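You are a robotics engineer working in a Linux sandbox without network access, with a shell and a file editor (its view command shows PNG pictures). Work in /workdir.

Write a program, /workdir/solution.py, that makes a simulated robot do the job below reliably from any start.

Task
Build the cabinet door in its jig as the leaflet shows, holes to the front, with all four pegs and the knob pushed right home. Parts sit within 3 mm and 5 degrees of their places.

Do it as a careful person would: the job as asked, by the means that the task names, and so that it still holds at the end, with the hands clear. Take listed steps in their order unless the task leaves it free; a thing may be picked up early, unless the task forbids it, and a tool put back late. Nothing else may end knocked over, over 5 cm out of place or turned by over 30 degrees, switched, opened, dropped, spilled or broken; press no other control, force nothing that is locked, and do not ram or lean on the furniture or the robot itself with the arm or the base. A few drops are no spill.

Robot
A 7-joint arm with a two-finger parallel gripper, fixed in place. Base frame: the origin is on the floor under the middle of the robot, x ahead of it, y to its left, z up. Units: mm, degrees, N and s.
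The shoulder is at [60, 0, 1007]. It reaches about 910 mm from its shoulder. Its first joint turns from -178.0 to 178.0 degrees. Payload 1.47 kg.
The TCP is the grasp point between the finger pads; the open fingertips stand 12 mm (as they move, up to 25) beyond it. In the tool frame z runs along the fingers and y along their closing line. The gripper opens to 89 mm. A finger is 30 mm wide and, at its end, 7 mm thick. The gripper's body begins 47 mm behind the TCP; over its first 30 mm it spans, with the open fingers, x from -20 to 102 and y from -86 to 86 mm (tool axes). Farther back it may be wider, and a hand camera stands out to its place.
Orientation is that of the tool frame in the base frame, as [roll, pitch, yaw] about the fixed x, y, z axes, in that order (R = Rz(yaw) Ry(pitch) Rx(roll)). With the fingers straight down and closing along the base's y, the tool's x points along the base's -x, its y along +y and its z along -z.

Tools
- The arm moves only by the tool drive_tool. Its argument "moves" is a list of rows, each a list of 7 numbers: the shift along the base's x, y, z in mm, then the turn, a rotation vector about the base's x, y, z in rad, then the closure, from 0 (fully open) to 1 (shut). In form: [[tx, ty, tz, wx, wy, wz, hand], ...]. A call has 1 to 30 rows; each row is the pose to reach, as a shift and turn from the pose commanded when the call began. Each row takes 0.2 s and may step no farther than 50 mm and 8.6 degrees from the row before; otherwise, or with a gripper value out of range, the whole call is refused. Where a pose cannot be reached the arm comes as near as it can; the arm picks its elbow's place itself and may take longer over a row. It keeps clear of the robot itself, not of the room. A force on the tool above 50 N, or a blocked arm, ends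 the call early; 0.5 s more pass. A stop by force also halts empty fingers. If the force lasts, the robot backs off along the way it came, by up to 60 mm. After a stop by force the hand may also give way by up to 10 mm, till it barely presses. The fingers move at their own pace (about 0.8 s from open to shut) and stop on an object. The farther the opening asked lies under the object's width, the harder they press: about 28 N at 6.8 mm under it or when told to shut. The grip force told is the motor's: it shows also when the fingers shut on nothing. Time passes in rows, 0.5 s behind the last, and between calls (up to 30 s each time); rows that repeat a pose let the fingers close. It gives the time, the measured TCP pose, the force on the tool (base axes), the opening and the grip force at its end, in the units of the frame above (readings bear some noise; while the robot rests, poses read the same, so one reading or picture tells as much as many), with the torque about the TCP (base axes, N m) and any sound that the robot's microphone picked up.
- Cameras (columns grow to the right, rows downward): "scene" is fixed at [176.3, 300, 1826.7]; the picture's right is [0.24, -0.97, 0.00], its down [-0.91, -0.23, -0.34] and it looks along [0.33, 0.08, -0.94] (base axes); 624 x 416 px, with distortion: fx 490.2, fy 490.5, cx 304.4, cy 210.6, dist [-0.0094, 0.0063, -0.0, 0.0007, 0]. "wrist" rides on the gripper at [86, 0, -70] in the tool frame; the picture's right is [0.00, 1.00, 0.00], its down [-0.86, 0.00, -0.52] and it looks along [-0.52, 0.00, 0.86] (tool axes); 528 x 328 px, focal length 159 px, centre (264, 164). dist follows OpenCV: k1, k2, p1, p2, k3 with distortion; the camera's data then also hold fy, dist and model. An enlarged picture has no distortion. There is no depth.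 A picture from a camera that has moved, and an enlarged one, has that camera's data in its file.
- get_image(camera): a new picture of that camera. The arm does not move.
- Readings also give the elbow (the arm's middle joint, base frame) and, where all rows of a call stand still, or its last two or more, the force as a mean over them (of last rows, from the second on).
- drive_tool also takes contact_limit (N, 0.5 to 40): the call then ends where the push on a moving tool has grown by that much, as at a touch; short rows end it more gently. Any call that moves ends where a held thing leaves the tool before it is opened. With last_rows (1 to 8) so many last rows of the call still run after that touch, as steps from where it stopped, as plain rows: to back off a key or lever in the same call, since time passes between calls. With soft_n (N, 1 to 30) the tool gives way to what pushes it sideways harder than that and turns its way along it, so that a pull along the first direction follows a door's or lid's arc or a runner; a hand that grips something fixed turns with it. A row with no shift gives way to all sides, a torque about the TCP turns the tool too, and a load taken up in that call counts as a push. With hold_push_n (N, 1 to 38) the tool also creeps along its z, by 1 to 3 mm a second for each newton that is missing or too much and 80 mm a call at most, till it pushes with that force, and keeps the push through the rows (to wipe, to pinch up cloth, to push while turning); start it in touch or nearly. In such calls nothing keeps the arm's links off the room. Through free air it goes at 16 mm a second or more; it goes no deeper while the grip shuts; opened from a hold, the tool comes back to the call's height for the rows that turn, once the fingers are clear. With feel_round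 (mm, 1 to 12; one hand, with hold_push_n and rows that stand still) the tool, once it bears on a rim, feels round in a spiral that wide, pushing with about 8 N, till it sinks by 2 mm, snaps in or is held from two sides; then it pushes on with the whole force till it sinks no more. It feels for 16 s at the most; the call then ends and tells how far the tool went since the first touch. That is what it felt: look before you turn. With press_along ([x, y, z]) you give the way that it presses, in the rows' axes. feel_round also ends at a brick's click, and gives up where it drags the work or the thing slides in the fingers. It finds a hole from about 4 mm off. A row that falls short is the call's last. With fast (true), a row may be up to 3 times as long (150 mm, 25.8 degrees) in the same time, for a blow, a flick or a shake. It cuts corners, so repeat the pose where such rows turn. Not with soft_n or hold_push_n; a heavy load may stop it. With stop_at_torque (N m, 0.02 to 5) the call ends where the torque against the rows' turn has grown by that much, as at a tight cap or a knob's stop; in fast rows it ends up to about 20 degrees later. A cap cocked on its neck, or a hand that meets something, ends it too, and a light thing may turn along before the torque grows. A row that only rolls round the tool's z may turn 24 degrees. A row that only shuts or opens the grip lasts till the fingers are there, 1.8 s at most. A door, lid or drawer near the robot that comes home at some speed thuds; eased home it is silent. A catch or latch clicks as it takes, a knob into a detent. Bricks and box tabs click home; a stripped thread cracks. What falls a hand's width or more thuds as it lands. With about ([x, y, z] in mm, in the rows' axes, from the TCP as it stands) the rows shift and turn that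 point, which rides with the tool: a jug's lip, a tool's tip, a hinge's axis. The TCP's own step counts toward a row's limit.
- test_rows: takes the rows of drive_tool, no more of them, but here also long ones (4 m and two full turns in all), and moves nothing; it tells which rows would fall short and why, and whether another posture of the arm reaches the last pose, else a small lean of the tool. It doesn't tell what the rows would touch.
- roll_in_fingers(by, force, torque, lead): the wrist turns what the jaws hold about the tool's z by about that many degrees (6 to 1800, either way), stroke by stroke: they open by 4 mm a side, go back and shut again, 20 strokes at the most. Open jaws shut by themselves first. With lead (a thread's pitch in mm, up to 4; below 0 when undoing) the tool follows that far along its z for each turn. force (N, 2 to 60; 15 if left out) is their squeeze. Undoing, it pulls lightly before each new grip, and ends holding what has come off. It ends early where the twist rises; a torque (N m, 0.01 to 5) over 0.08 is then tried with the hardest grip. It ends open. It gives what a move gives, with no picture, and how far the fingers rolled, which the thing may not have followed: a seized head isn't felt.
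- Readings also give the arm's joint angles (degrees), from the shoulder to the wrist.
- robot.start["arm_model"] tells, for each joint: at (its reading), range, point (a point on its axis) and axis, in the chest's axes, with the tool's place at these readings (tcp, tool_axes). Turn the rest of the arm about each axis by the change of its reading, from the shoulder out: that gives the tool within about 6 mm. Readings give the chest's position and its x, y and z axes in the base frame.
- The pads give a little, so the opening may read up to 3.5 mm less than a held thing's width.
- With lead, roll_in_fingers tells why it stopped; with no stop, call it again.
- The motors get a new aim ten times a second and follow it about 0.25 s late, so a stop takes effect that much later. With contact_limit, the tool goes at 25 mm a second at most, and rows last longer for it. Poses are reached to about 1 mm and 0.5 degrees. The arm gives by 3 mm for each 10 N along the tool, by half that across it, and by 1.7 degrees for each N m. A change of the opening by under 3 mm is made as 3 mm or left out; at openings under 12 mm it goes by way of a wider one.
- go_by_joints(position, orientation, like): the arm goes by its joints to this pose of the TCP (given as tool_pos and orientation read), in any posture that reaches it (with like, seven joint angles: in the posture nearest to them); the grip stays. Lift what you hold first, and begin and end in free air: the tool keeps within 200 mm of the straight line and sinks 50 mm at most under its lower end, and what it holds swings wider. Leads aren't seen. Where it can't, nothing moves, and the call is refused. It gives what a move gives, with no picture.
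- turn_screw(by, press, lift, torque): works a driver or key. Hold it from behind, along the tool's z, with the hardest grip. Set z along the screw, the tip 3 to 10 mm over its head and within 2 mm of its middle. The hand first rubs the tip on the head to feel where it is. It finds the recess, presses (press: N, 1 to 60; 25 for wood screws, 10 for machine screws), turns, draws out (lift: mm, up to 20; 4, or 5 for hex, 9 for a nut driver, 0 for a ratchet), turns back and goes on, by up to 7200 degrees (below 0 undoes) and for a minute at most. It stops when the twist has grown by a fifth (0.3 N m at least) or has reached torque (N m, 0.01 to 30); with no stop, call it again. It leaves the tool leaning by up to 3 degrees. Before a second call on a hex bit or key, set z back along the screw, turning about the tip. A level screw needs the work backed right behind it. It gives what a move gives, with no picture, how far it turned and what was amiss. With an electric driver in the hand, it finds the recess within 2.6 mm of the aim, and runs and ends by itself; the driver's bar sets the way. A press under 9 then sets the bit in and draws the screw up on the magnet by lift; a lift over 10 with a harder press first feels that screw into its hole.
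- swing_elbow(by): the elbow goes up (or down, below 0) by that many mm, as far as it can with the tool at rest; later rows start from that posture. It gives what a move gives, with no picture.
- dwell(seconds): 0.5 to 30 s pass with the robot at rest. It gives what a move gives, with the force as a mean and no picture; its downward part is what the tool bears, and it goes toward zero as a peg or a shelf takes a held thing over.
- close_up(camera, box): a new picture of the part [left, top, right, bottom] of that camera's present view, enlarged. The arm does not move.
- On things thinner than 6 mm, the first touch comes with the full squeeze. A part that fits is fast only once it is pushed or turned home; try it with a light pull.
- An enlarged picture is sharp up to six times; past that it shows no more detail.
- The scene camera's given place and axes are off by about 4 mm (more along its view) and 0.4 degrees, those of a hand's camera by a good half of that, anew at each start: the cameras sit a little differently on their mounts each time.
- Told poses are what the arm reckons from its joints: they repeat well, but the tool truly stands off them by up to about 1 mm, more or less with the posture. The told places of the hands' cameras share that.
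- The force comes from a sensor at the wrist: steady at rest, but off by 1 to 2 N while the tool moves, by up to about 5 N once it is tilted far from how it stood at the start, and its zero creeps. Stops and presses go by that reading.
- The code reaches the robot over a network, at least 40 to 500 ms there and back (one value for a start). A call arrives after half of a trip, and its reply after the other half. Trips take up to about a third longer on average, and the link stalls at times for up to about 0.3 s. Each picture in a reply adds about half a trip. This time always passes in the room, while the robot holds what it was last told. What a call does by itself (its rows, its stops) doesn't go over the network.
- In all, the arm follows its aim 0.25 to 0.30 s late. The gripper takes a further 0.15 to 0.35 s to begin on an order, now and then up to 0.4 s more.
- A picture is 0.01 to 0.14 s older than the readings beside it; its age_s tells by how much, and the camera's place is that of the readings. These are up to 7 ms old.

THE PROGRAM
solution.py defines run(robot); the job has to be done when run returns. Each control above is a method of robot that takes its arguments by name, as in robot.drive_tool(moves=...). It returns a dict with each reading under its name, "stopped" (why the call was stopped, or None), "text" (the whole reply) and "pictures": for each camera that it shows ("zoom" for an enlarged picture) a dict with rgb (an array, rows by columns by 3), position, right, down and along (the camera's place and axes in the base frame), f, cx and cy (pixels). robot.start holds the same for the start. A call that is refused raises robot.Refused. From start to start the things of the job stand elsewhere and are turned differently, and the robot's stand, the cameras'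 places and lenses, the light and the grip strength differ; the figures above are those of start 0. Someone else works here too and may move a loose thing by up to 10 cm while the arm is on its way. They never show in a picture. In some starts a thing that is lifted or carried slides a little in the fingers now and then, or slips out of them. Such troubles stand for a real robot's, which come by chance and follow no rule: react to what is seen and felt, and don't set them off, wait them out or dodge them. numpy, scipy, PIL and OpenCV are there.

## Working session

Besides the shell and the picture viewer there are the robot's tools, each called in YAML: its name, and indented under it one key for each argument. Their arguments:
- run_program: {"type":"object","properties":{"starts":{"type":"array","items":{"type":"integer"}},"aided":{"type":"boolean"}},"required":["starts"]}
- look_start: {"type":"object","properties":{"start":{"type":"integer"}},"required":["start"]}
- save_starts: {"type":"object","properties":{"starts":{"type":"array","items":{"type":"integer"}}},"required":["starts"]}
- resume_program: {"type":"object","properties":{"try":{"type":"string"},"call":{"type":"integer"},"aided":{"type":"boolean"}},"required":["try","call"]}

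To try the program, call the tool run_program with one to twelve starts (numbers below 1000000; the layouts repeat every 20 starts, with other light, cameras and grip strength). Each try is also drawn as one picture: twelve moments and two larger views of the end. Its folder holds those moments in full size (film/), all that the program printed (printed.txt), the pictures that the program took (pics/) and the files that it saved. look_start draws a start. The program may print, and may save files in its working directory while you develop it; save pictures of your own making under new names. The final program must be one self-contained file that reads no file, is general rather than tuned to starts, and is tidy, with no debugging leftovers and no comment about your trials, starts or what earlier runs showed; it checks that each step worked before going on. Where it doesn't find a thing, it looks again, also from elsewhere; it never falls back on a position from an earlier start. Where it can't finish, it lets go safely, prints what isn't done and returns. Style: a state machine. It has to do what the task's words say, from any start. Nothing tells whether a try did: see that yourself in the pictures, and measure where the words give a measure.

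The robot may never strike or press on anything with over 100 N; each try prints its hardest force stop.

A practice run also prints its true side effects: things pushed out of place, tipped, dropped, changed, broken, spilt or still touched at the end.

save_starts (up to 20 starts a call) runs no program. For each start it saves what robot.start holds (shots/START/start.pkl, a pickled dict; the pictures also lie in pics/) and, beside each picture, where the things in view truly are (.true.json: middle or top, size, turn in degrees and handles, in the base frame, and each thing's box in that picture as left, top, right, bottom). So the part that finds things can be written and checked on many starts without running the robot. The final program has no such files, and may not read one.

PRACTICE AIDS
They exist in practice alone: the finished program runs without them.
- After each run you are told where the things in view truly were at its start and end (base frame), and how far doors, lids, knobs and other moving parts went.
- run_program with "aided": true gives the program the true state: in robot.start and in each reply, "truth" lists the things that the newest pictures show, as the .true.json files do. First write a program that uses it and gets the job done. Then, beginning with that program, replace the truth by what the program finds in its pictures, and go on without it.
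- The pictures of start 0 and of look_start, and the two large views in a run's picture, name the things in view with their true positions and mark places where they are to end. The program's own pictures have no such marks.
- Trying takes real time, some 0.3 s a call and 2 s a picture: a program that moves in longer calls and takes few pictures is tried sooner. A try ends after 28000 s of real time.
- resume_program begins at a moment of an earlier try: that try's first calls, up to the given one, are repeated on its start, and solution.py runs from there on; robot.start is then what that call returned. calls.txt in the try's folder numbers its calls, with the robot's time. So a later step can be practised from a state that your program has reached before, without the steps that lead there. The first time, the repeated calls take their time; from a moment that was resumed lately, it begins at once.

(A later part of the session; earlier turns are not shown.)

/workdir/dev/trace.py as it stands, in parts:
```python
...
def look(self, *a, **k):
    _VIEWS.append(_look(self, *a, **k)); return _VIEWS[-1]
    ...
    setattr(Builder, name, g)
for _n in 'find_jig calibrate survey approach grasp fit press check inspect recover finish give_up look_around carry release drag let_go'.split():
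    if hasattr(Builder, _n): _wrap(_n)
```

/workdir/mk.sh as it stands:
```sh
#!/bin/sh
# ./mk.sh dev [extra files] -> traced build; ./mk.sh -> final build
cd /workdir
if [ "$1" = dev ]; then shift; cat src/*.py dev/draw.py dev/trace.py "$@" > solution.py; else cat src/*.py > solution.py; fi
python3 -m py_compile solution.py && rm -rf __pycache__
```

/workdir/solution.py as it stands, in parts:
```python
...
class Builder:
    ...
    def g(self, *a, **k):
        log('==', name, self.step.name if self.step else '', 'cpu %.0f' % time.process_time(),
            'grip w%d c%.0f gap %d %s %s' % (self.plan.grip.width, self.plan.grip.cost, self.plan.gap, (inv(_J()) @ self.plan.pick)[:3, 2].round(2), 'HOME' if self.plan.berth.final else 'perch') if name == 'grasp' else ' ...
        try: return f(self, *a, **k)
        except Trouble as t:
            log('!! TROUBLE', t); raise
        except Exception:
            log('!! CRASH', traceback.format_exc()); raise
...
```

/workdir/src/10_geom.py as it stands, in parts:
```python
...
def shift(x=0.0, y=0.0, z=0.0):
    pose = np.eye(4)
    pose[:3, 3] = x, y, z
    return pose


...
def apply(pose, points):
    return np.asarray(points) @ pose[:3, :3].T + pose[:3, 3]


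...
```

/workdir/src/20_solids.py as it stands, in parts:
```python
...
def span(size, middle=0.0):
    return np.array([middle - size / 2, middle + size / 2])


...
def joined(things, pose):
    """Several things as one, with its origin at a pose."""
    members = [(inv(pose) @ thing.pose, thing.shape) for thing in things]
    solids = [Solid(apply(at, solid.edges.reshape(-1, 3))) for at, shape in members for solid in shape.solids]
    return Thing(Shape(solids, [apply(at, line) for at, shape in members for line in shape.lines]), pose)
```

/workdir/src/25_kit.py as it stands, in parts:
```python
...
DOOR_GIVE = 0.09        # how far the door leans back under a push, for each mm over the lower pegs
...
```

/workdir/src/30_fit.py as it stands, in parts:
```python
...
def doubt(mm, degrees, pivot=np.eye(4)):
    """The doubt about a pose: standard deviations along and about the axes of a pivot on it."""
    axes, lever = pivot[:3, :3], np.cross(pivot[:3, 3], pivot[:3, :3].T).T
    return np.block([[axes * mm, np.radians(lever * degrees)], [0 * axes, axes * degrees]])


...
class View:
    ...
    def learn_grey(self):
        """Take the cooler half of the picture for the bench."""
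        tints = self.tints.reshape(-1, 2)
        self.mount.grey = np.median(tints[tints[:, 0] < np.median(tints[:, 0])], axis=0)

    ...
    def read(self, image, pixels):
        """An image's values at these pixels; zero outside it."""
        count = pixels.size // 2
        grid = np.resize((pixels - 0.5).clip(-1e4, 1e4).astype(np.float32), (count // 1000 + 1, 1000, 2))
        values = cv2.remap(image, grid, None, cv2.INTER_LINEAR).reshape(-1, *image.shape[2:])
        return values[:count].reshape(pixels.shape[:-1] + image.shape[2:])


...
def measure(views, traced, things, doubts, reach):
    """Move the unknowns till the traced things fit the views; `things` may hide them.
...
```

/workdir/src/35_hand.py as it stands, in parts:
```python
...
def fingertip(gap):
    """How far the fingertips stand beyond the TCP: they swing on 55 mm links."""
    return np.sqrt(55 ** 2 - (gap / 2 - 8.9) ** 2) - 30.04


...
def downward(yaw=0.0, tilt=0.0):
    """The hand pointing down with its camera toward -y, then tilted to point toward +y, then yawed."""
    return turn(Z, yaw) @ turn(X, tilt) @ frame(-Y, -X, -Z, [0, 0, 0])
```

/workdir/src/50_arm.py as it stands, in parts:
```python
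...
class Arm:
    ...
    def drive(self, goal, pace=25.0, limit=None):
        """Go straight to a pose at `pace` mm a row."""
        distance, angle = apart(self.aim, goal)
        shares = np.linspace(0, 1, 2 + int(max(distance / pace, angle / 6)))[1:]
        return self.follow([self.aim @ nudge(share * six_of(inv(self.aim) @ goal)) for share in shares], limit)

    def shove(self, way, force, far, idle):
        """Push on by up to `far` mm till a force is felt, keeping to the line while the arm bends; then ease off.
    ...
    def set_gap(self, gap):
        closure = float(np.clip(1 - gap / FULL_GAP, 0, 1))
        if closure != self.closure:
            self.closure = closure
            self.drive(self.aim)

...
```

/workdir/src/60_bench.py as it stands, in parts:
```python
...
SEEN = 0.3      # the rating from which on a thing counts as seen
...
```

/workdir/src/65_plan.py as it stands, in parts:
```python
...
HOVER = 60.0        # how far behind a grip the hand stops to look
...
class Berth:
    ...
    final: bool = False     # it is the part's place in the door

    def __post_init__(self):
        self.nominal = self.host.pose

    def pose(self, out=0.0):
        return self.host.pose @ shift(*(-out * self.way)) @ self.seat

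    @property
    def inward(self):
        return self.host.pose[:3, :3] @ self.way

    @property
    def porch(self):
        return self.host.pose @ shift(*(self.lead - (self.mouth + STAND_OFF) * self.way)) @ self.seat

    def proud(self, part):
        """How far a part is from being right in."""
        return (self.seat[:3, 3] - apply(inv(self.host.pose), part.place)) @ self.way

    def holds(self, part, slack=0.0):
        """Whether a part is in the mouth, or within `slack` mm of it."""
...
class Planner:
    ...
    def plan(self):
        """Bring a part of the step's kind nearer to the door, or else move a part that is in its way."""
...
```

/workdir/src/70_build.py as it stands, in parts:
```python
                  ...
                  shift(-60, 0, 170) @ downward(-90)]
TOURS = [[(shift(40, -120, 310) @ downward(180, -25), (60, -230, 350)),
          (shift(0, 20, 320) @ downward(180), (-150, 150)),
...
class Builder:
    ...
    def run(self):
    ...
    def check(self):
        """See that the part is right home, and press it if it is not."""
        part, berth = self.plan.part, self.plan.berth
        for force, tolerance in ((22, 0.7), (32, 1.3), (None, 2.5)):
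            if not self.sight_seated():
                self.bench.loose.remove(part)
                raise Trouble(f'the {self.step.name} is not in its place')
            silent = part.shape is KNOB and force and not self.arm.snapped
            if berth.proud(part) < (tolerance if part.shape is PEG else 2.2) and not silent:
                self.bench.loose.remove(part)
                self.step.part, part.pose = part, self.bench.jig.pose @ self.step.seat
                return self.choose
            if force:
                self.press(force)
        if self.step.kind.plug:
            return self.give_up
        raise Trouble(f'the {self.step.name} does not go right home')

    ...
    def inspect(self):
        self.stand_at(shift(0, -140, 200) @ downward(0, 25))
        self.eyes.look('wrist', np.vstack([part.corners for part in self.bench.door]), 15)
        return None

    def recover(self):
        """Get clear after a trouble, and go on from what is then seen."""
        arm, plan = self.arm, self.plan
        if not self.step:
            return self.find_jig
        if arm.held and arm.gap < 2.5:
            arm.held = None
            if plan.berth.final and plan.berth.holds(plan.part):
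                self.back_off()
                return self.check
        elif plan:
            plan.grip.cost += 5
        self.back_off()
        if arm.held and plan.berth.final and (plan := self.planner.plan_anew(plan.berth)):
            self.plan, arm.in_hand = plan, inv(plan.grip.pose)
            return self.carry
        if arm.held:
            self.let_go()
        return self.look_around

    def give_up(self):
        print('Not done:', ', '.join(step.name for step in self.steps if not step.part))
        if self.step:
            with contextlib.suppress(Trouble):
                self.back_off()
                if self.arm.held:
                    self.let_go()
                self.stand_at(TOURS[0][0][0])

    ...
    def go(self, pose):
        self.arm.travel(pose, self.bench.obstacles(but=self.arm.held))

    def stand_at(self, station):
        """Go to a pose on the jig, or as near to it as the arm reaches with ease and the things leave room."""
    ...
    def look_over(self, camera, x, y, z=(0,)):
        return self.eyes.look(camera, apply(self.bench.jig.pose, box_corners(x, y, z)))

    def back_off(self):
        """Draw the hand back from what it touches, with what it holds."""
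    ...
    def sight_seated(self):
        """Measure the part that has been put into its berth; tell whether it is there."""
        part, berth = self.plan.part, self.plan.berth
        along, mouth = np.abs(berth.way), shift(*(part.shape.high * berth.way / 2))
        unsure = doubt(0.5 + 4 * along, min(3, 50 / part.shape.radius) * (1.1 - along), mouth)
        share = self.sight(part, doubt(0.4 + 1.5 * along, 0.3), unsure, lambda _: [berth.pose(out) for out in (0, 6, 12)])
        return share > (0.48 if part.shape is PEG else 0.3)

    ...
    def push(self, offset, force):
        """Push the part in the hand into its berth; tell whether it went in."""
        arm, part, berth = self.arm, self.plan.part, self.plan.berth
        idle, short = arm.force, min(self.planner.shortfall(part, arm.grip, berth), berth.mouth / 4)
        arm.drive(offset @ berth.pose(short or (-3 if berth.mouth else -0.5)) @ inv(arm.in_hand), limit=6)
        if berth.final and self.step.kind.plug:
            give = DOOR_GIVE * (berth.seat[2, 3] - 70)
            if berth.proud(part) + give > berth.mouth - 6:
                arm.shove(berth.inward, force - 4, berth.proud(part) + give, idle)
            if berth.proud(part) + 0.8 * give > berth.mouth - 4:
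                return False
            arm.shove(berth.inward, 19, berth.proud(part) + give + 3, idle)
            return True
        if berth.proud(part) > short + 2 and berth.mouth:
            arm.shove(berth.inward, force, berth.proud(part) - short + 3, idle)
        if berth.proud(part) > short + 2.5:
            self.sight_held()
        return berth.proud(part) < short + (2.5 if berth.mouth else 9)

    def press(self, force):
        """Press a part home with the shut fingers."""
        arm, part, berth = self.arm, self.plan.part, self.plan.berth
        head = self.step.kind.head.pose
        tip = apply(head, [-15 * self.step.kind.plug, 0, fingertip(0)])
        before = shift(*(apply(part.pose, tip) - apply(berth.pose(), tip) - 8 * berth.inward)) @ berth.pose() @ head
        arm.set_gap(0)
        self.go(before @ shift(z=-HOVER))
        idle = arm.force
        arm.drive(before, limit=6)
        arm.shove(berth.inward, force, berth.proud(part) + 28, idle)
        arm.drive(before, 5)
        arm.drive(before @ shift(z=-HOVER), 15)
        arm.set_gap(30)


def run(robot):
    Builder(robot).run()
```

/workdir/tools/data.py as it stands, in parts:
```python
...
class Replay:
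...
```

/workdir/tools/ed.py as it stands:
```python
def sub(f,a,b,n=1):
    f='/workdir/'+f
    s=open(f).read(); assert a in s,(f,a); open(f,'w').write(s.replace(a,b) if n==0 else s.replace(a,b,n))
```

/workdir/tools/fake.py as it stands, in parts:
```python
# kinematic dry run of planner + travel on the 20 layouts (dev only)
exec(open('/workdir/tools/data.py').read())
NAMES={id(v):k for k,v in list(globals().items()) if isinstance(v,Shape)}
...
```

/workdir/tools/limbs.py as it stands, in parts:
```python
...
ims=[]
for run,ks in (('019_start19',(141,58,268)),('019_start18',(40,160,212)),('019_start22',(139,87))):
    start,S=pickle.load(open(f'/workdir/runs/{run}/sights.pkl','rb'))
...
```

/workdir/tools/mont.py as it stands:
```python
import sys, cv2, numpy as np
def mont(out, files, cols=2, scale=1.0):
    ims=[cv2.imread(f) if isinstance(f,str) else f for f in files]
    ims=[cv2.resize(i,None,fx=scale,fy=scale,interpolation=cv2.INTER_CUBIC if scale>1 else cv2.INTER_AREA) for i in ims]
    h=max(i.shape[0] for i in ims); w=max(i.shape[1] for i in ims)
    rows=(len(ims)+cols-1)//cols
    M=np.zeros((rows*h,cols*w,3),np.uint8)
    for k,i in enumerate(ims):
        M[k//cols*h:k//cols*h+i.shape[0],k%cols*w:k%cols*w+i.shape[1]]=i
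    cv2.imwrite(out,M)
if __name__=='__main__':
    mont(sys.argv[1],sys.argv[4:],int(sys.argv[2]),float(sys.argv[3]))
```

```bash
cd /workdir && python3 - <<'E'
import sys; sys.path.insert(0,'tools')
from ed import sub
f='src/70_build.py'
sub(f,"            if not self.sight_seated():\n","            if not (self.sight_seated() or self.feel_seated()):\n")
sub(f,'''        self.stand_at(shift(0, -140, 200) @ downward(0, 25))
        self.eyes.look('wrist', np.vstack([part.corners for part in self.bench.door]), 15)
        return None
''','''        """Draw the hand away, and see that the door stands true in its jig."""
        jig, door = self.bench.jig, joined(self.bench.door, self.bench.jig.pose)
        self.stand_at(FRONT_STATION)
        views = [self.look_over('wrist', span(170, x), [-40, 10], [0, 240]) for x in (-85, 85)]
        doubts = {door: doubt(0.7, [0.7, 0.1, 0.1], shift(z=50)), views[0].mount: doubt(0.7, 0.2)}
        share = measure(views, [door, jig], [door, jig], doubts, 10).share
        off = np.abs(door.corners - apply(jig.pose, door.shape.corners)).max()
        print('The door is built.' if share > SEEN and off < 3 else 'Not done: the door does not stand true in its jig')
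''')
sub(f,'''                self.back_off()
                return self.check
''','''                self.back_off()
                if self.feel_seated():
                    return self.check
''')
sub(f,"if not step.part))\n","if not step.part) or 'the last look at the door')\n")
sub(f,"TOURS = [[","FRONT_STATION = shift(0, -140, 200) @ downward(0, 25)\nTOURS = [[")
s=open(f).read(); a=s.index("    def press(self"); b=s.index("\ndef run(robot)")
open(f,'w').write(s[:a]+'''    @contextlib.contextmanager
    def fingertips(self, out):
        """Set the shut fingers `out` mm before the head of the part in the berth, and take them away afterward."""
        arm, berth, head = self.arm, self.plan.berth, self.step.kind.head.pose
        tip = apply(head, [-15 * self.step.kind.plug, 0, fingertip(0)])
        aside = apply(self.plan.part.pose, tip) - apply(berth.pose(), tip)
        before = shift(*aside) @ berth.pose(out) @ head
        arm.set_gap(0)
        self.go(before @ shift(z=-HOVER / 2))
        arm.drive(before, limit=6)
        yield
        arm.drive(before, 5)
        arm.drive(before @ shift(z=-HOVER / 2), 15)
        arm.set_gap(30)

    def feel_seated(self):
        """Feel for the part in its berth; tell whether it is there."""
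        arm, part, berth = self.arm, self.plan.part, self.plan.berth
        part.pose = berth.pose()
        with self.fingertips(22):
            start = arm.pose
            touched = not arm.drive(shift(*(31 * berth.inward)) @ arm.aim, pace=2, limit=3.5)
            part.pose = berth.pose(23 + berth.give / 5 - (arm.pose - start)[:3, 3] @ berth.inward)
        return touched

    def press(self, force):
        """Press the part in the berth home."""
        berth = self.plan.berth
        with self.fingertips(8):
            self.arm.shove(berth.inward, force, berth.proud(self.plan.part) + berth.give + 15, self.arm.force)

'''+s[b:])
sub(f,'''            give = DOOR_GIVE * (berth.seat[2, 3] - 70)
            if berth.proud(part) + give > berth.mouth - 6:
                arm.shove(berth.inward, force - 4, berth.proud(part) + give, idle)
            if berth.proud(part) + 0.8 * give > berth.mouth - 4:
                return False
            arm.shove(berth.inward, 19, berth.proud(part) + give + 3, idle)
''','''            if berth.proud(part) + berth.give > berth.mouth - 6:
                arm.shove(berth.inward, force - 4, berth.proud(part) + berth.give, idle)
            if berth.proud(part) + 0.8 * berth.give > berth.mouth - 4:
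                return False
            arm.shove(berth.inward, 19, berth.proud(part) + berth.give + 3, idle)
''')
sub('src/65_plan.py','''    def proud(self''','''    @property
    def give(self):
        """How far the host yields to a push."""
        return DOOR_GIVE * (self.seat[2, 3] - 70) * self.way[1]

    def proud(self''')
sub('dev/trace.py',"release drag let_go","release drag let_go feel_seated")
E
./mk.sh dev
```

```text
(no output)
```

run_program:
  starts: [20,32,21,23,24,25]
  aided: true

```text
start 20: the program crashed; ended at 6 s after 2 calls; force stops 0; side effects: none; picture: runs/022_start20/film.png
truly, at the start (base frame, mm): hinge stile middle [404.0, 416.0, 762.0], turned -43.0 degrees; knob stile middle [344.0, 390.0, 762.0], turned -48.0 degrees; end rail middle [212.0, 559.0, 829.0], turned -45.0 degrees; middle rail middle [269.0, 615.0, 829.0], turned -45.0 degrees; end rail middle [325.0, 672.0, 829.0], turned 135.0 degrees; door panel middle [636.0, 269.0, 808.0], turned -45.0 degrees; door panel middle [686.0, 318.0, 808.0], turned -45.0 degrees; square peg middle [527.0, 244.0, 766.0], turned -45.0 degrees; square peg middle [550.0, 215.0, 766.0], turned -43.0 degrees; square peg middle [583.0, 187.0, 766.0], turned -45.0 degrees; square peg middle [607.0, 159.0, 766.0], turned -42.0 degrees; wooden knob middle [649.0, 122.0, 772.0], turned -45.0 degrees
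truly, at the end (base frame, mm): hinge stile middle [404.0, 416.0, 762.0], turned -43.0 degrees; knob stile middle [344.0, 390.0, 762.0], turned -48.0 degrees; end rail middle [212.0, 559.0, 829.0], turned -45.0 degrees; middle rail middle [269.0, 615.0, 829.0], turned -45.0 degrees; end rail middle [325.0, 672.0, 829.0], turned 135.0 degrees; door panel middle [636.0, 269.0, 808.0], turned -45.0 degrees; door panel middle [686.0, 318.0, 808.0], turned -45.0 degrees; square peg middle [527.0, 244.0, 766.0], turned -45.0 degrees; square peg middle [550.0, 215.0, 766.0], turned -43.0 degrees; square peg middle [583.0, 187.0, 766.0], turned -45.0 degrees; square peg middle [607.0, 159.0, 766.0], turned -42.0 degrees; wooden knob middle [649.0, 122.0, 772.0], turned -45.0 degrees
Traceback (most recent call last):
  File "solution.py", line 1972, in run
    Builder(robot).run()
    ~~~~~~~~~~~~~~~~~~^^
  File "solution.py", line 1609, in run
    state = state()
  File "solution.py", line 2076, in g
    try: return f(self, *a, **k)
                ~^^^^^^^^^^^^^^^
  File "solution.py", line 1626, in find_jig
    if not (jig := find_level([view], JIG, area, [])):
                   ~~~~~~~~~~^^^^^^^^^^^^^^^^^^^^^^^
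  File "solution.py", line 1164, in find_level
    swarm = Swarm(views, shape, [area, *things])
  File "solution.py", line 587, in __init__
    self.evidence = [Evidence(view, shape.wood, things) for view in views]
                     ~~~~~~~~^^^^^^^^^^^^^^^^^^^^^^^^^^
  File "solution.py", line 566, in __init__
    self.view, self.likeness = view, view.likeness(wood)
                                     ~~~~~~~~~~~~~^^^^^^
  File "solution.py", line 362, in likeness
    tints = (self.tints - self.mount.grey)[..., :2]
             ~~~~~~~~~~~^~~~~~~~~~~~~~~~~
ValueError: operands could not be broadcast together with shapes (328,528,3) (2,)

start 32: the program crashed; ended at 6 s after 2 calls; force stops 0; side effects: none; picture: runs/022_start32/film.png
truly, at the start (base frame, mm): hinge stile middle [531.0, 331.0, 762.0], turned -41.0 degrees; knob stile middle [463.0, 247.0, 762.0], turned -48.0 degrees; end rail middle [318.0, 453.0, 829.0], turned -45.0 degrees; middle rail middle [375.0, 509.0, 829.0], turned -45.0 degrees; end rail middle [431.0, 566.0, 829.0], turned 135.0 degrees; door panel middle [742.0, 163.0, 808.0], turned -45.0 degrees; door panel middle [792.0, 212.0, 808.0], turned -45.0 degrees; square peg middle [630.0, 138.0, 766.0], turned -48.0 degrees; square peg middle [661.0, 110.0, 766.0], turned -45.0 degrees; square peg middle [692.0, 77.0, 766.0], turned -51.0 degrees; square peg middle [720.0, 53.0, 766.0], turned -44.0 degrees; wooden knob middle [818.0, -41.0, 751.0], turned 37.0 degrees
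truly, at the end (base frame, mm): hinge stile middle [531.0, 331.0, 762.0], turned -41.0 degrees; knob stile middle [463.0, 247.0, 762.0], turned -48.0 degrees; end rail middle [318.0, 453.0, 829.0], turned -45.0 degrees; middle rail middle [375.0, 509.0, 829.0], turned -45.0 degrees; end rail middle [431.0, 566.0, 829.0], turned 135.0 degrees; door panel middle [742.0, 163.0, 808.0], turned -45.0 degrees; door panel middle [792.0, 212.0, 808.0], turned -45.0 degrees; square peg middle [630.0, 138.0, 766.0], turned -48.0 degrees; square peg middle [661.0, 110.0, 766.0], turned -45.0 degrees; square peg middle [692.0, 77.0, 766.0], turned -51.0 degrees; square peg middle [720.0, 53.0, 766.0], turned -44.0 degrees; wooden knob middle [818.0, -41.0, 751.0], turned 37.0 degrees
Traceback (most recent call last):
  File "solution.py", line 1972, in run
    Builder(robot).run()
    ~~~~~~~~~~~~~~~~~~^^
  File "solution.py", line 1609, in run
    state = state()
  File "solution.py", line 2076, in g
    try: return f(self, *a, **k)
                ~^^^^^^^^^^^^^^^
  File "solution.py", line 1626, in find_jig
    if not (jig := find_level([view], JIG, area, [])):
                   ~~~~~~~~~~^^^^^^^^^^^^^^^^^^^^^^^
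  File "solution.py", line 1164, in find_level
    swarm = Swarm(views, shape, [area, *things])
  File "solution.py", line 587, in __init__
    self.evidence = [Evidence(view, shape.wood, things) for view in views]
                     ~~~~~~~~^^^^^^^^^^^^^^^^^^^^^^^^^^
  File "solution.py", line 566, in __init__
    self.view, self.likeness = view, view.likeness(wood)
                                     ~~~~~~~~~~~~~^^^^^^
  File "solution.py", line 362, in likeness
    tints = (self.tints - self.mount.grey)[..., :2]
             ~~~~~~~~~~~^~~~~~~~~~~~~~~~~
ValueError: operands could not be broadcast together with shapes (328,528,3) (2,)

start 21: the program crashed; ended at 6 s after 2 calls; force stops 0; side effects: none; picture: runs/022_start21/film.png
truly, at the start (base frame, mm): hinge stile middle [439.0, 244.0, 762.0], turned -46.0 degrees; knob stile middle [407.0, 179.0, 762.0], turned -46.0 degrees; end rail middle [247.0, 382.0, 829.0], turned -45.0 degrees; middle rail middle [304.0, 438.0, 829.0], turned -45.0 degrees; end rail middle [361.0, 495.0, 829.0], turned 135.0 degrees; door panel middle [672.0, 92.0, 808.0], turned -45.0 degrees; door panel middle [721.0, 142.0, 808.0], turned -45.0 degrees; square peg middle [561.0, 69.0, 766.0], turned -40.0 degrees; square peg middle [590.0, 39.0, 766.0], turned -45.0 degrees; square peg middle [619.0, 11.0, 766.0], turned -45.0 degrees; square peg middle [647.0, -18.0, 766.0], turned -45.0 degrees; wooden knob middle [739.0, -82.0, 760.0], turned -42.0 degrees
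truly, at the end (base frame, mm): hinge stile middle [439.0, 244.0, 762.0], turned -46.0 degrees; knob stile middle [407.0, 179.0, 762.0], turned -46.0 degrees; end rail middle [247.0, 382.0, 829.0], turned -45.0 degrees; middle rail middle [304.0, 438.0, 829.0], turned -45.0 degrees; end rail middle [361.0, 495.0, 829.0], turned 135.0 degrees; door panel middle [672.0, 92.0, 808.0], turned -45.0 degrees; door panel middle [721.0, 142.0, 808.0], turned -45.0 degrees; square peg middle [561.0, 69.0, 766.0], turned -40.0 degrees; square peg middle [590.0, 39.0, 766.0], turned -45.0 degrees; square peg middle [619.0, 11.0, 766.0], turned -45.0 degrees; square peg middle [647.0, -18.0, 766.0], turned -45.0 degrees; wooden knob middle [739.0, -82.0, 760.0], turned -42.0 degrees
Traceback (most recent call last):
  File "solution.py", line 1972, in run
    Builder(robot).run()
    ~~~~~~~~~~~~~~~~~~^^
  File "solution.py", line 1609, in run
    state = state()
  File "solution.py", line 2076, in g
    try: return f(self, *a, **k)
                ~^^^^^^^^^^^^^^^
  File "solution.py", line 1626, in find_jig
    if not (jig := find_level([view], JIG, area, [])):
                   ~~~~~~~~~~^^^^^^^^^^^^^^^^^^^^^^^
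  File "solution.py", line 1164, in find_level
    swarm = Swarm(views, shape, [area, *things])
  File "solution.py", line 587, in __init__
    self.evidence = [Evidence(view, shape.wood, things) for view in views]
                     ~~~~~~~~^^^^^^^^^^^^^^^^^^^^^^^^^^
  File "solution.py", line 566, in __init__
    self.view, self.likeness = view, view.likeness(wood)
                                     ~~~~~~~~~~~~~^^^^^^
  File "solution.py", line 362, in likeness
    tints = (self.tints - self.mount.grey)[..., :2]
             ~~~~~~~~~~~^~~~~~~~~~~~~~~~~
ValueError: operands could not be broadcast together with shapes (328,528,3) (2,)

start 23: the program crashed; ended at 10 s after 3 calls; force stops 0; side effects: none; picture: runs/022_start23/film.png
truly, at the start (base frame, mm): hinge stile middle [433.0, 281.0, 762.0], turned -42.0 degrees; knob stile middle [371.0, 244.0, 762.0], turned -45.0 degrees; end rail middle [212.0, 417.0, 829.0], turned -45.0 degrees; middle rail middle [269.0, 474.0, 829.0], turned -45.0 degrees; end rail middle [325.0, 530.0, 829.0], turned 135.0 degrees; door panel middle [636.0, 127.0, 808.0], turned -45.0 degrees; door panel middle [686.0, 177.0, 808.0], turned -45.0 degrees; square peg middle [526.0, 104.0, 766.0], turned -39.0 degrees; square peg middle [566.0, 61.0, 766.0], turned -46.0 degrees; square peg middle [583.0, 46.0, 766.0], turned -45.0 degrees; square peg middle [612.0, 18.0, 766.0], turned -45.0 degrees; wooden knob middle [649.0, -20.0, 772.0], turned -45.0 degrees
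truly, at the end (base frame, mm): hinge stile middle [433.0, 281.0, 762.0], turned -42.0 degrees; knob stile middle [371.0, 244.0, 762.0], turned -45.0 degrees; end rail middle [212.0, 417.0, 829.0], turned -45.0 degrees; middle rail middle [269.0, 474.0, 829.0], turned -45.0 degrees; end rail middle [325.0, 530.0, 829.0], turned 135.0 degrees; door panel middle [636.0, 127.0, 808.0], turned -45.0 degrees; door panel middle [686.0, 177.0, 808.0], turned -45.0 degrees; square peg middle [526.0, 104.0, 766.0], turned -39.0 degrees; square peg middle [566.0, 61.0, 766.0], turned -46.0 degrees; square peg middle [583.0, 46.0, 766.0], turned -45.0 degrees; square peg middle [612.0, 18.0, 766.0], turned -45.0 degrees; wooden knob middle [649.0, -20.0, 772.0], turned -45.0 degrees
Traceback (most recent call last):
  File "solution.py", line 1972, in run
    Builder(robot).run()
    ~~~~~~~~~~~~~~~~~~^^
  File "solution.py", line 1609, in run
    state = state()
  File "solution.py", line 2076, in g
    try: return f(self, *a, **k)
                ~^^^^^^^^^^^^^^^
  File "solution.py", line 1626, in find_jig
    if not (jig := find_level([view], JIG, area, [])):
                   ~~~~~~~~~~^^^^^^^^^^^^^^^^^^^^^^^
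  File "solution.py", line 1164, in find_level
    swarm = Swarm(views, shape, [area, *things])
  File "solution.py", line 587, in __init__
    self.evidence = [Evidence(view, shape.wood, things) for view in views]
                     ~~~~~~~~^^^^^^^^^^^^^^^^^^^^^^^^^^
  File "solution.py", line 566, in __init__
    self.view, self.likeness = view, view.likeness(wood)
                                     ~~~~~~~~~~~~~^^^^^^
  File "solution.py", line 362, in likeness
    tints = (self.tints - self.mount.grey)[..., :2]
             ~~~~~~~~~~~^~~~~~~~~~~~~~~~~
ValueError: operands could not be broadcast together with shapes (328,528,3) (2,)

start 24: the program crashed; ended at 7 s after 3 calls; force stops 0; side effects: none; picture: runs/022_start24/film.png
truly, at the start (base frame, mm): hinge stile middle [505.0, 274.0, 762.0], turned -40.0 degrees; knob stile middle [440.0, 229.0, 762.0], turned -44.0 degrees; end rail middle [283.0, 417.0, 829.0], turned -45.0 degrees; middle rail middle [339.0, 474.0, 829.0], turned -45.0 degrees; end rail middle [396.0, 530.0, 829.0], turned 135.0 degrees; door panel middle [707.0, 127.0, 808.0], turned -45.0 degrees; door panel middle [757.0, 177.0, 808.0], turned -45.0 degrees; square peg middle [604.0, 103.0, 766.0], turned -47.0 degrees; square peg middle [634.0, 72.0, 766.0], turned -46.0 degrees; square peg middle [659.0, 43.0, 766.0], turned -48.0 degrees; square peg middle [681.0, 12.0, 766.0], turned -44.0 degrees; wooden knob middle [720.0, -20.0, 772.0], turned -45.0 degrees
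truly, at the end (base frame, mm): hinge stile middle [505.0, 274.0, 762.0], turned -40.0 degrees; knob stile middle [440.0, 229.0, 762.0], turned -44.0 degrees; end rail middle [283.0, 417.0, 829.0], turned -45.0 degrees; middle rail middle [339.0, 474.0, 829.0], turned -45.0 degrees; end rail middle [396.0, 530.0, 829.0], turned 135.0 degrees; door panel middle [707.0, 127.0, 808.0], turned -45.0 degrees; door panel middle [757.0, 177.0, 808.0], turned -45.0 degrees; square peg middle [604.0, 103.0, 766.0], turned -47.0 degrees; square peg middle [634.0, 72.0, 766.0], turned -46.0 degrees; square peg middle [659.0, 43.0, 766.0], turned -48.0 degrees; square peg middle [681.0, 12.0, 766.0], turned -44.0 degrees; wooden knob middle [720.0, -20.0, 772.0], turned -45.0 degrees
Traceback (most recent call last):
  File "solution.py", line 1972, in run
    Builder(robot).run()
    ~~~~~~~~~~~~~~~~~~^^
  File "solution.py", line 1609, in run
    state = state()
  File "solution.py", line 2076, in g
    try: return f(self, *a, **k)
                ~^^^^^^^^^^^^^^^
  File "solution.py", line 1626, in find_jig
    if not (jig := find_level([view], JIG, area, [])):
                   ~~~~~~~~~~^^^^^^^^^^^^^^^^^^^^^^^
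  File "solution.py", line 1164, in find_level
    swarm = Swarm(views, shape, [area, *things])
  File "solution.py", line 587, in __init__
    self.evidence = [Evidence(view, shape.wood, things) for view in views]
                     ~~~~~~~~^^^^^^^^^^^^^^^^^^^^^^^^^^
  File "solution.py", line 566, in __init__
    self.view, self.likeness = view, view.likeness(wood)
                                     ~~~~~~~~~~~~~^^^^^^
  File "solution.py", line 362, in likeness
    tints = (self.tints - self.mount.grey)[..., :2]
             ~~~~~~~~~~~^~~~~~~~~~~~~~~~~
ValueError: operands could not be broadcast together with shapes (328,528,3) (2,)

start 25: the program crashed; ended at 9 s after 4 calls; force stops 0; side effects: none; picture: runs/022_start25/film.png
truly, at the start (base frame, mm): hinge stile middle [355.0, 280.0, 762.0], turned -51.0 degrees; knob stile middle [304.0, 226.0, 762.0], turned -44.0 degrees; end rail middle [141.0, 417.0, 829.0], turned -45.0 degrees; middle rail middle [198.0, 474.0, 829.0], turned -45.0 degrees; end rail middle [254.0, 530.0, 829.0], turned 135.0 degrees; door panel middle [566.0, 127.0, 808.0], turned -45.0 degrees; door panel middle [615.0, 177.0, 808.0], turned -45.0 degrees; square peg middle [456.0, 103.0, 766.0], turned -45.0 degrees; square peg middle [489.0, 69.0, 766.0], turned -47.0 degrees; square peg middle [510.0, 46.0, 766.0], turned -46.0 degrees; square peg middle [549.0, 14.0, 766.0], turned -43.0 degrees; wooden knob middle [612.0, -81.0, 751.0], turned 140.0 degrees
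truly, at the end (base frame, mm): hinge stile middle [355.0, 280.0, 762.0], turned -51.0 degrees; knob stile middle [304.0, 226.0, 762.0], turned -44.0 degrees; end rail middle [141.0, 417.0, 829.0], turned -45.0 degrees; middle rail middle [198.0, 474.0, 829.0], turned -45.0 degrees; end rail middle [254.0, 530.0, 829.0], turned 135.0 degrees; door panel middle [566.0, 127.0, 808.0], turned -45.0 degrees; door panel middle [615.0, 177.0, 808.0], turned -45.0 degrees; square peg middle [456.0, 103.0, 766.0], turned -45.0 degrees; square peg middle [489.0, 69.0, 766.0], turned -47.0 degrees; square peg middle [510.0, 46.0, 766.0], turned -46.0 degrees; square peg middle [549.0, 14.0, 766.0], turned -43.0 degrees; wooden knob middle [612.0, -81.0, 751.0], turned 140.0 degrees
Traceback (most recent call last):
  File "solution.py", line 1972, in run
    Builder(robot).run()
    ~~~~~~~~~~~~~~~~~~^^
  File "solution.py", line 1609, in run
    state = state()
  File "solution.py", line 2076, in g
    try: return f(self, *a, **k)
                ~^^^^^^^^^^^^^^^
  File "solution.py", line 1626, in find_jig
    if not (jig := find_level([view], JIG, area, [])):
                   ~~~~~~~~~~^^^^^^^^^^^^^^^^^^^^^^^
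  File "solution.py", line 1164, in find_level
    swarm = Swarm(views, shape, [area, *things])
  File "solution.py", line 587, in __init__
    self.evidence = [Evidence(view, shape.wood, things) for view in views]
                     ~~~~~~~~^^^^^^^^^^^^^^^^^^^^^^^^^^
  File "solution.py", line 566, in __init__
    self.view, self.likeness = view, view.likeness(wood)
                                     ~~~~~~~~~~~~~^^^^^^
  File "solution.py", line 362, in likeness
    tints = (self.tints - self.mount.grey)[..., :2]
             ~~~~~~~~~~~^~~~~~~~~~~~~~~~~
ValueError: operands could not be broadcast together with shapes (328,528,3) (2,)
```

```bash
cd /workdir && sed -i 's/tints = self.tints.reshape(-1, 2)/tints = self.tints.reshape(-1, 3)/' src/30_fit.py && cat > tools/smoke.py <<'E'
# run the built solution.py against the first calls of a recorded run
import os,sys,tempfile
exec(open('/workdir/tools/data.py').read())
r=Replay(sys.argv[1] if len(sys.argv)>1 else '019_start18'); r.calls=r.calls[:70]
os.chdir(tempfile.mkdtemp()); g={}; exec(compile(open('/workdir/solution.py').read(),'solution.py','exec'),g)
try: g['run'](r)
except (EndOfRecord,AssertionError) as e: print('smoke ok up to call',r.k,repr(e))
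E
./mk.sh dev && OMP_NUM_THREADS=1 python3 tools/smoke.py
```

```text
smoke ok up to call 54 AssertionError((54, 'drive_tool', 'swing_elbow'))
```

run_program:
  starts: [20,32,21,23,24,25]
  aided: true

```text
start 20: the program ran to its end; ended at 618 s after 374 calls; force stops 0; side effects: none; picture: runs/023_start20/film.png
truly, at the start (base frame, mm): hinge stile middle [404.0, 416.0, 762.0], turned -43.0 degrees; knob stile middle [344.0, 390.0, 762.0], turned -48.0 degrees; end rail middle [212.0, 559.0, 829.0], turned -45.0 degrees; middle rail middle [269.0, 615.0, 829.0], turned -45.0 degrees; end rail middle [325.0, 672.0, 829.0], turned 135.0 degrees; door panel middle [636.0, 269.0, 808.0], turned -45.0 degrees; door panel middle [686.0, 318.0, 808.0], turned -45.0 degrees; square peg middle [527.0, 244.0, 766.0], turned -45.0 degrees; square peg middle [550.0, 215.0, 766.0], turned -43.0 degrees; square peg middle [583.0, 187.0, 766.0], turned -45.0 degrees; square peg middle [607.0, 159.0, 766.0], turned -42.0 degrees; wooden knob middle [649.0, 122.0, 772.0], turned -45.0 degrees
truly, at the end (base frame, mm): hinge stile middle [484.0, 485.0, 802.0], turned -45.0 degrees; knob stile middle [484.0, 485.0, 957.0], turned -45.0 degrees; end rail middle [394.0, 575.0, 880.0], turned -46.0 degrees; middle rail middle [484.0, 484.0, 880.0], turned -45.0 degrees; end rail middle [573.0, 395.0, 880.0], turned 135.0 degrees; door panel middle [438.0, 531.0, 879.0], turned -45.0 degrees; door panel middle [528.0, 440.0, 879.0], turned -45.0 degrees; square peg middle [527.0, 244.0, 766.0], turned -45.0 degrees; square peg middle [386.0, 568.0, 809.0], turned -45.0 degrees; square peg middle [583.0, 187.0, 766.0], turned -45.0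 degrees; square peg middle [607.0, 159.0, 766.0], turned -42.0 degrees; wooden knob middle [649.0, 122.0, 772.0], turned -45.0 degrees
Not done: lower left peg, lower right peg, upper left peg, upper right peg, knob

start 32: the program ran to its end; ended at 682 s after 404 calls; force stops 0; side effects: none; picture: runs/023_start32/film.png
truly, at the start (base frame, mm): hinge stile middle [531.0, 331.0, 762.0], turned -41.0 degrees; knob stile middle [463.0, 247.0, 762.0], turned -48.0 degrees; end rail middle [318.0, 453.0, 829.0], turned -45.0 degrees; middle rail middle [375.0, 509.0, 829.0], turned -45.0 degrees; end rail middle [431.0, 566.0, 829.0], turned 135.0 degrees; door panel middle [742.0, 163.0, 808.0], turned -45.0 degrees; door panel middle [792.0, 212.0, 808.0], turned -45.0 degrees; square peg middle [630.0, 138.0, 766.0], turned -48.0 degrees; square peg middle [661.0, 110.0, 766.0], turned -45.0 degrees; square peg middle [692.0, 77.0, 766.0], turned -51.0 degrees; square peg middle [720.0, 53.0, 766.0], turned -44.0 degrees; wooden knob middle [818.0, -41.0, 751.0], turned 37.0 degrees
truly, at the end (base frame, mm): hinge stile middle [590.0, 378.0, 802.0], turned -45.0 degrees; knob stile middle [590.0, 378.0, 957.0], turned -45.0 degrees; end rail middle [500.0, 468.0, 880.0], turned -45.0 degrees; middle rail middle [590.0, 378.0, 880.0], turned -45.0 degrees; end rail middle [680.0, 288.0, 880.0], turned 135.0 degrees; door panel middle [546.0, 422.0, 879.0], turned -45.0 degrees; door panel middle [635.0, 333.0, 879.0], turned -45.0 degrees; square peg middle [492.0, 461.0, 810.0], turned -45.0 degrees; square peg middle [673.0, 280.0, 810.0], turned -45.0 degrees; square peg middle [493.0, 460.0, 950.0], turned -44.0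 degrees; square peg middle [673.0, 281.0, 950.0], turned -45.0 degrees; wooden knob middle [627.0, 316.0, 961.0], turned -52.0 degrees
The door is built.

start 21: the program ran to its end; ended at 590 s after 405 calls; force stops 0; side effects: none; picture: runs/023_start21/film.png
truly, at the start (base frame, mm): hinge stile middle [439.0, 244.0, 762.0], turned -46.0 degrees; knob stile middle [407.0, 179.0, 762.0], turned -46.0 degrees; end rail middle [247.0, 382.0, 829.0], turned -45.0 degrees; middle rail middle [304.0, 438.0, 829.0], turned -45.0 degrees; end rail middle [361.0, 495.0, 829.0], turned 135.0 degrees; door panel middle [672.0, 92.0, 808.0], turned -45.0 degrees; door panel middle [721.0, 142.0, 808.0], turned -45.0 degrees; square peg middle [561.0, 69.0, 766.0], turned -40.0 degrees; square peg middle [590.0, 39.0, 766.0], turned -45.0 degrees; square peg middle [619.0, 11.0, 766.0], turned -45.0 degrees; square peg middle [647.0, -18.0, 766.0], turned -45.0 degrees; wooden knob middle [739.0, -82.0, 760.0], turned -42.0 degrees
truly, at the end (base frame, mm): hinge stile middle [520.0, 307.0, 802.0], turned -45.0 degrees; knob stile middle [520.0, 307.0, 957.0], turned -45.0 degrees; end rail middle [430.0, 397.0, 880.0], turned -45.0 degrees; middle rail middle [520.0, 307.0, 880.0], turned -45.0 degrees; end rail middle [610.0, 217.0, 880.0], turned 135.0 degrees; door panel middle [474.0, 353.0, 879.0], turned -45.0 degrees; door panel middle [565.0, 262.0, 879.0], turned -45.0 degrees; square peg middle [422.0, 390.0, 950.0], turned -44.0 degrees; square peg middle [422.0, 390.0, 810.0], turned -45.0 degrees; square peg middle [603.0, 209.0, 810.0], turned -45.0 degrees; square peg middle [603.0, 210.0, 950.0], turned -45.0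 degrees; wooden knob middle [556.0, 245.0, 961.0], turned -45.0 degrees
The door is built.

start 23: the program ran to its end; ended at 1493 s after 435 calls; force stops 0; side effects: none; picture: runs/023_start23/film.png
truly, at the start (base frame, mm): hinge stile middle [433.0, 281.0, 762.0], turned -42.0 degrees; knob stile middle [371.0, 244.0, 762.0], turned -45.0 degrees; end rail middle [212.0, 417.0, 829.0], turned -45.0 degrees; middle rail middle [269.0, 474.0, 829.0], turned -45.0 degrees; end rail middle [325.0, 530.0, 829.0], turned 135.0 degrees; door panel middle [636.0, 127.0, 808.0], turned -45.0 degrees; door panel middle [686.0, 177.0, 808.0], turned -45.0 degrees; square peg middle [526.0, 104.0, 766.0], turned -39.0 degrees; square peg middle [566.0, 61.0, 766.0], turned -46.0 degrees; square peg middle [583.0, 46.0, 766.0], turned -45.0 degrees; square peg middle [612.0, 18.0, 766.0], turned -45.0 degrees; wooden knob middle [649.0, -20.0, 772.0], turned -45.0 degrees
truly, at the end (base frame, mm): hinge stile middle [485.0, 342.0, 802.0], turned -45.0 degrees; knob stile middle [424.0, 293.0, 749.0], turned -48.0 degrees; end rail middle [395.0, 433.0, 880.0], turned -45.0 degrees; middle rail middle [485.0, 342.0, 880.0], turned -45.0 degrees; end rail middle [575.0, 252.0, 880.0], turned 135.0 degrees; door panel middle [439.0, 388.0, 879.0], turned -45.0 degrees; door panel middle [531.0, 296.0, 879.0], turned -45.0 degrees; square peg middle [526.0, 104.0, 766.0], turned -39.0 degrees; square peg middle [566.0, 61.0, 766.0], turned -46.0 degrees; square peg middle [583.0, 46.0, 766.0], turned -45.0 degrees; square peg middle [612.0, 18.0, 766.0], turned -45.0 degrees; wooden knob middle [649.0, -20.0, 772.0], turned -45.0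 degrees
carry: stopped in row 4: the held thing left the tool; the commanded pose is now the measured one
grasp: the fingers met something
grasp: the fingers met something
grasp: the fingers met something
grasp: the fingers met something
grasp: the fingers met something
grasp: the fingers met something
grasp: the fingers met something
grasp: the fingers met something
grasp: the fingers met something
Not done: knob stile, lower left peg, lower right peg, upper left peg, upper right peg, knob

start 24: the program ran to its end; ended at 600 s after 416 calls; force stops 0; side effects: none; picture: runs/023_start24/film.png
truly, at the start (base frame, mm): hinge stile middle [505.0, 274.0, 762.0], turned -40.0 degrees; knob stile middle [440.0, 229.0, 762.0], turned -44.0 degrees; end rail middle [283.0, 417.0, 829.0], turned -45.0 degrees; middle rail middle [339.0, 474.0, 829.0], turned -45.0 degrees; end rail middle [396.0, 530.0, 829.0], turned 135.0 degrees; door panel middle [707.0, 127.0, 808.0], turned -45.0 degrees; door panel middle [757.0, 177.0, 808.0], turned -45.0 degrees; square peg middle [604.0, 103.0, 766.0], turned -47.0 degrees; square peg middle [634.0, 72.0, 766.0], turned -46.0 degrees; square peg middle [659.0, 43.0, 766.0], turned -48.0 degrees; square peg middle [681.0, 12.0, 766.0], turned -44.0 degrees; wooden knob middle [720.0, -20.0, 772.0], turned -45.0 degrees
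truly, at the end (base frame, mm): hinge stile middle [555.0, 343.0, 802.0], turned -45.0 degrees; knob stile middle [555.0, 343.0, 957.0], turned -45.0 degrees; end rail middle [465.0, 433.0, 880.0], turned -45.0 degrees; middle rail middle [555.0, 343.0, 880.0], turned -45.0 degrees; end rail middle [645.0, 252.0, 880.0], turned 135.0 degrees; door panel middle [509.0, 388.0, 879.0], turned -45.0 degrees; door panel middle [600.0, 297.0, 879.0], turned -45.0 degrees; square peg middle [638.0, 245.0, 950.0], turned -45.0 degrees; square peg middle [458.0, 425.0, 950.0], turned -45.0 degrees; square peg middle [638.0, 245.0, 810.0], turned -45.0 degrees; square peg middle [457.0, 425.0, 810.0], turned -45.0 degrees; wooden knob middle [592.0, 280.0, 961.0], turned 135.0 degrees
The door is built.

start 25: the program ran to its end; ended at 493 s after 225 calls; force stops 0; side effects: none; picture: runs/023_start25/film.png
truly, at the start (base frame, mm): hinge stile middle [355.0, 280.0, 762.0], turned -51.0 degrees; knob stile middle [304.0, 226.0, 762.0], turned -44.0 degrees; end rail middle [141.0, 417.0, 829.0], turned -45.0 degrees; middle rail middle [198.0, 474.0, 829.0], turned -45.0 degrees; end rail middle [254.0, 530.0, 829.0], turned 135.0 degrees; door panel middle [566.0, 127.0, 808.0], turned -45.0 degrees; door panel middle [615.0, 177.0, 808.0], turned -45.0 degrees; square peg middle [456.0, 103.0, 766.0], turned -45.0 degrees; square peg middle [489.0, 69.0, 766.0], turned -47.0 degrees; square peg middle [510.0, 46.0, 766.0], turned -46.0 degrees; square peg middle [549.0, 14.0, 766.0], turned -43.0 degrees; wooden knob middle [612.0, -81.0, 751.0], turned 140.0 degrees
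truly, at the end (base frame, mm): hinge stile middle [413.0, 344.0, 802.0], turned -45.0 degrees; knob stile middle [349.0, 269.0, 891.0], turned 138.0 degrees; end rail middle [323.0, 434.0, 880.0], turned -44.0 degrees; middle rail middle [413.0, 344.0, 880.0], turned -45.0 degrees; end rail middle [503.0, 253.0, 880.0], turned 134.0 degrees; door panel middle [368.0, 389.0, 879.0], turned -45.0 degrees; door panel middle [458.0, 299.0, 879.0], turned -45.0 degrees; square peg middle [456.0, 103.0, 766.0], turned -45.0 degrees; square peg middle [489.0, 69.0, 766.0], turned -47.0 degrees; square peg middle [510.0, 46.0, 766.0], turned -46.0 degrees; square peg middle [549.0, 14.0, 766.0], turned -43.0 degrees; wooden knob middle [612.0, -81.0, 751.0], turned 140.0 degrees
carry: stopped in row 5: the held thing left the tool; the commanded pose is now the measured one
carry: stopped in row 2: the held thing left the tool; the commanded pose is now the measured one
recover: a pose is out of reach
recover: a pose is out of reach
recover: a pose is out of reach
recover: a pose is out of reach
recover: a pose is out of reach
recover: a pose is out of reach
recover: a pose is out of reach
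recover: a pose is out of reach
recover: a pose is out of reach
recover: a pose is out of reach
recover: a pose is out of reach
recover: a pose is out of reach
recover: a pose is out of reach
recover: a pose is out of reach
recover: a pose is out of reach
recover: a pose is out of reach
Not done: knob stile, lower left peg, lower right peg, upper left peg, upper right peg, knob
```

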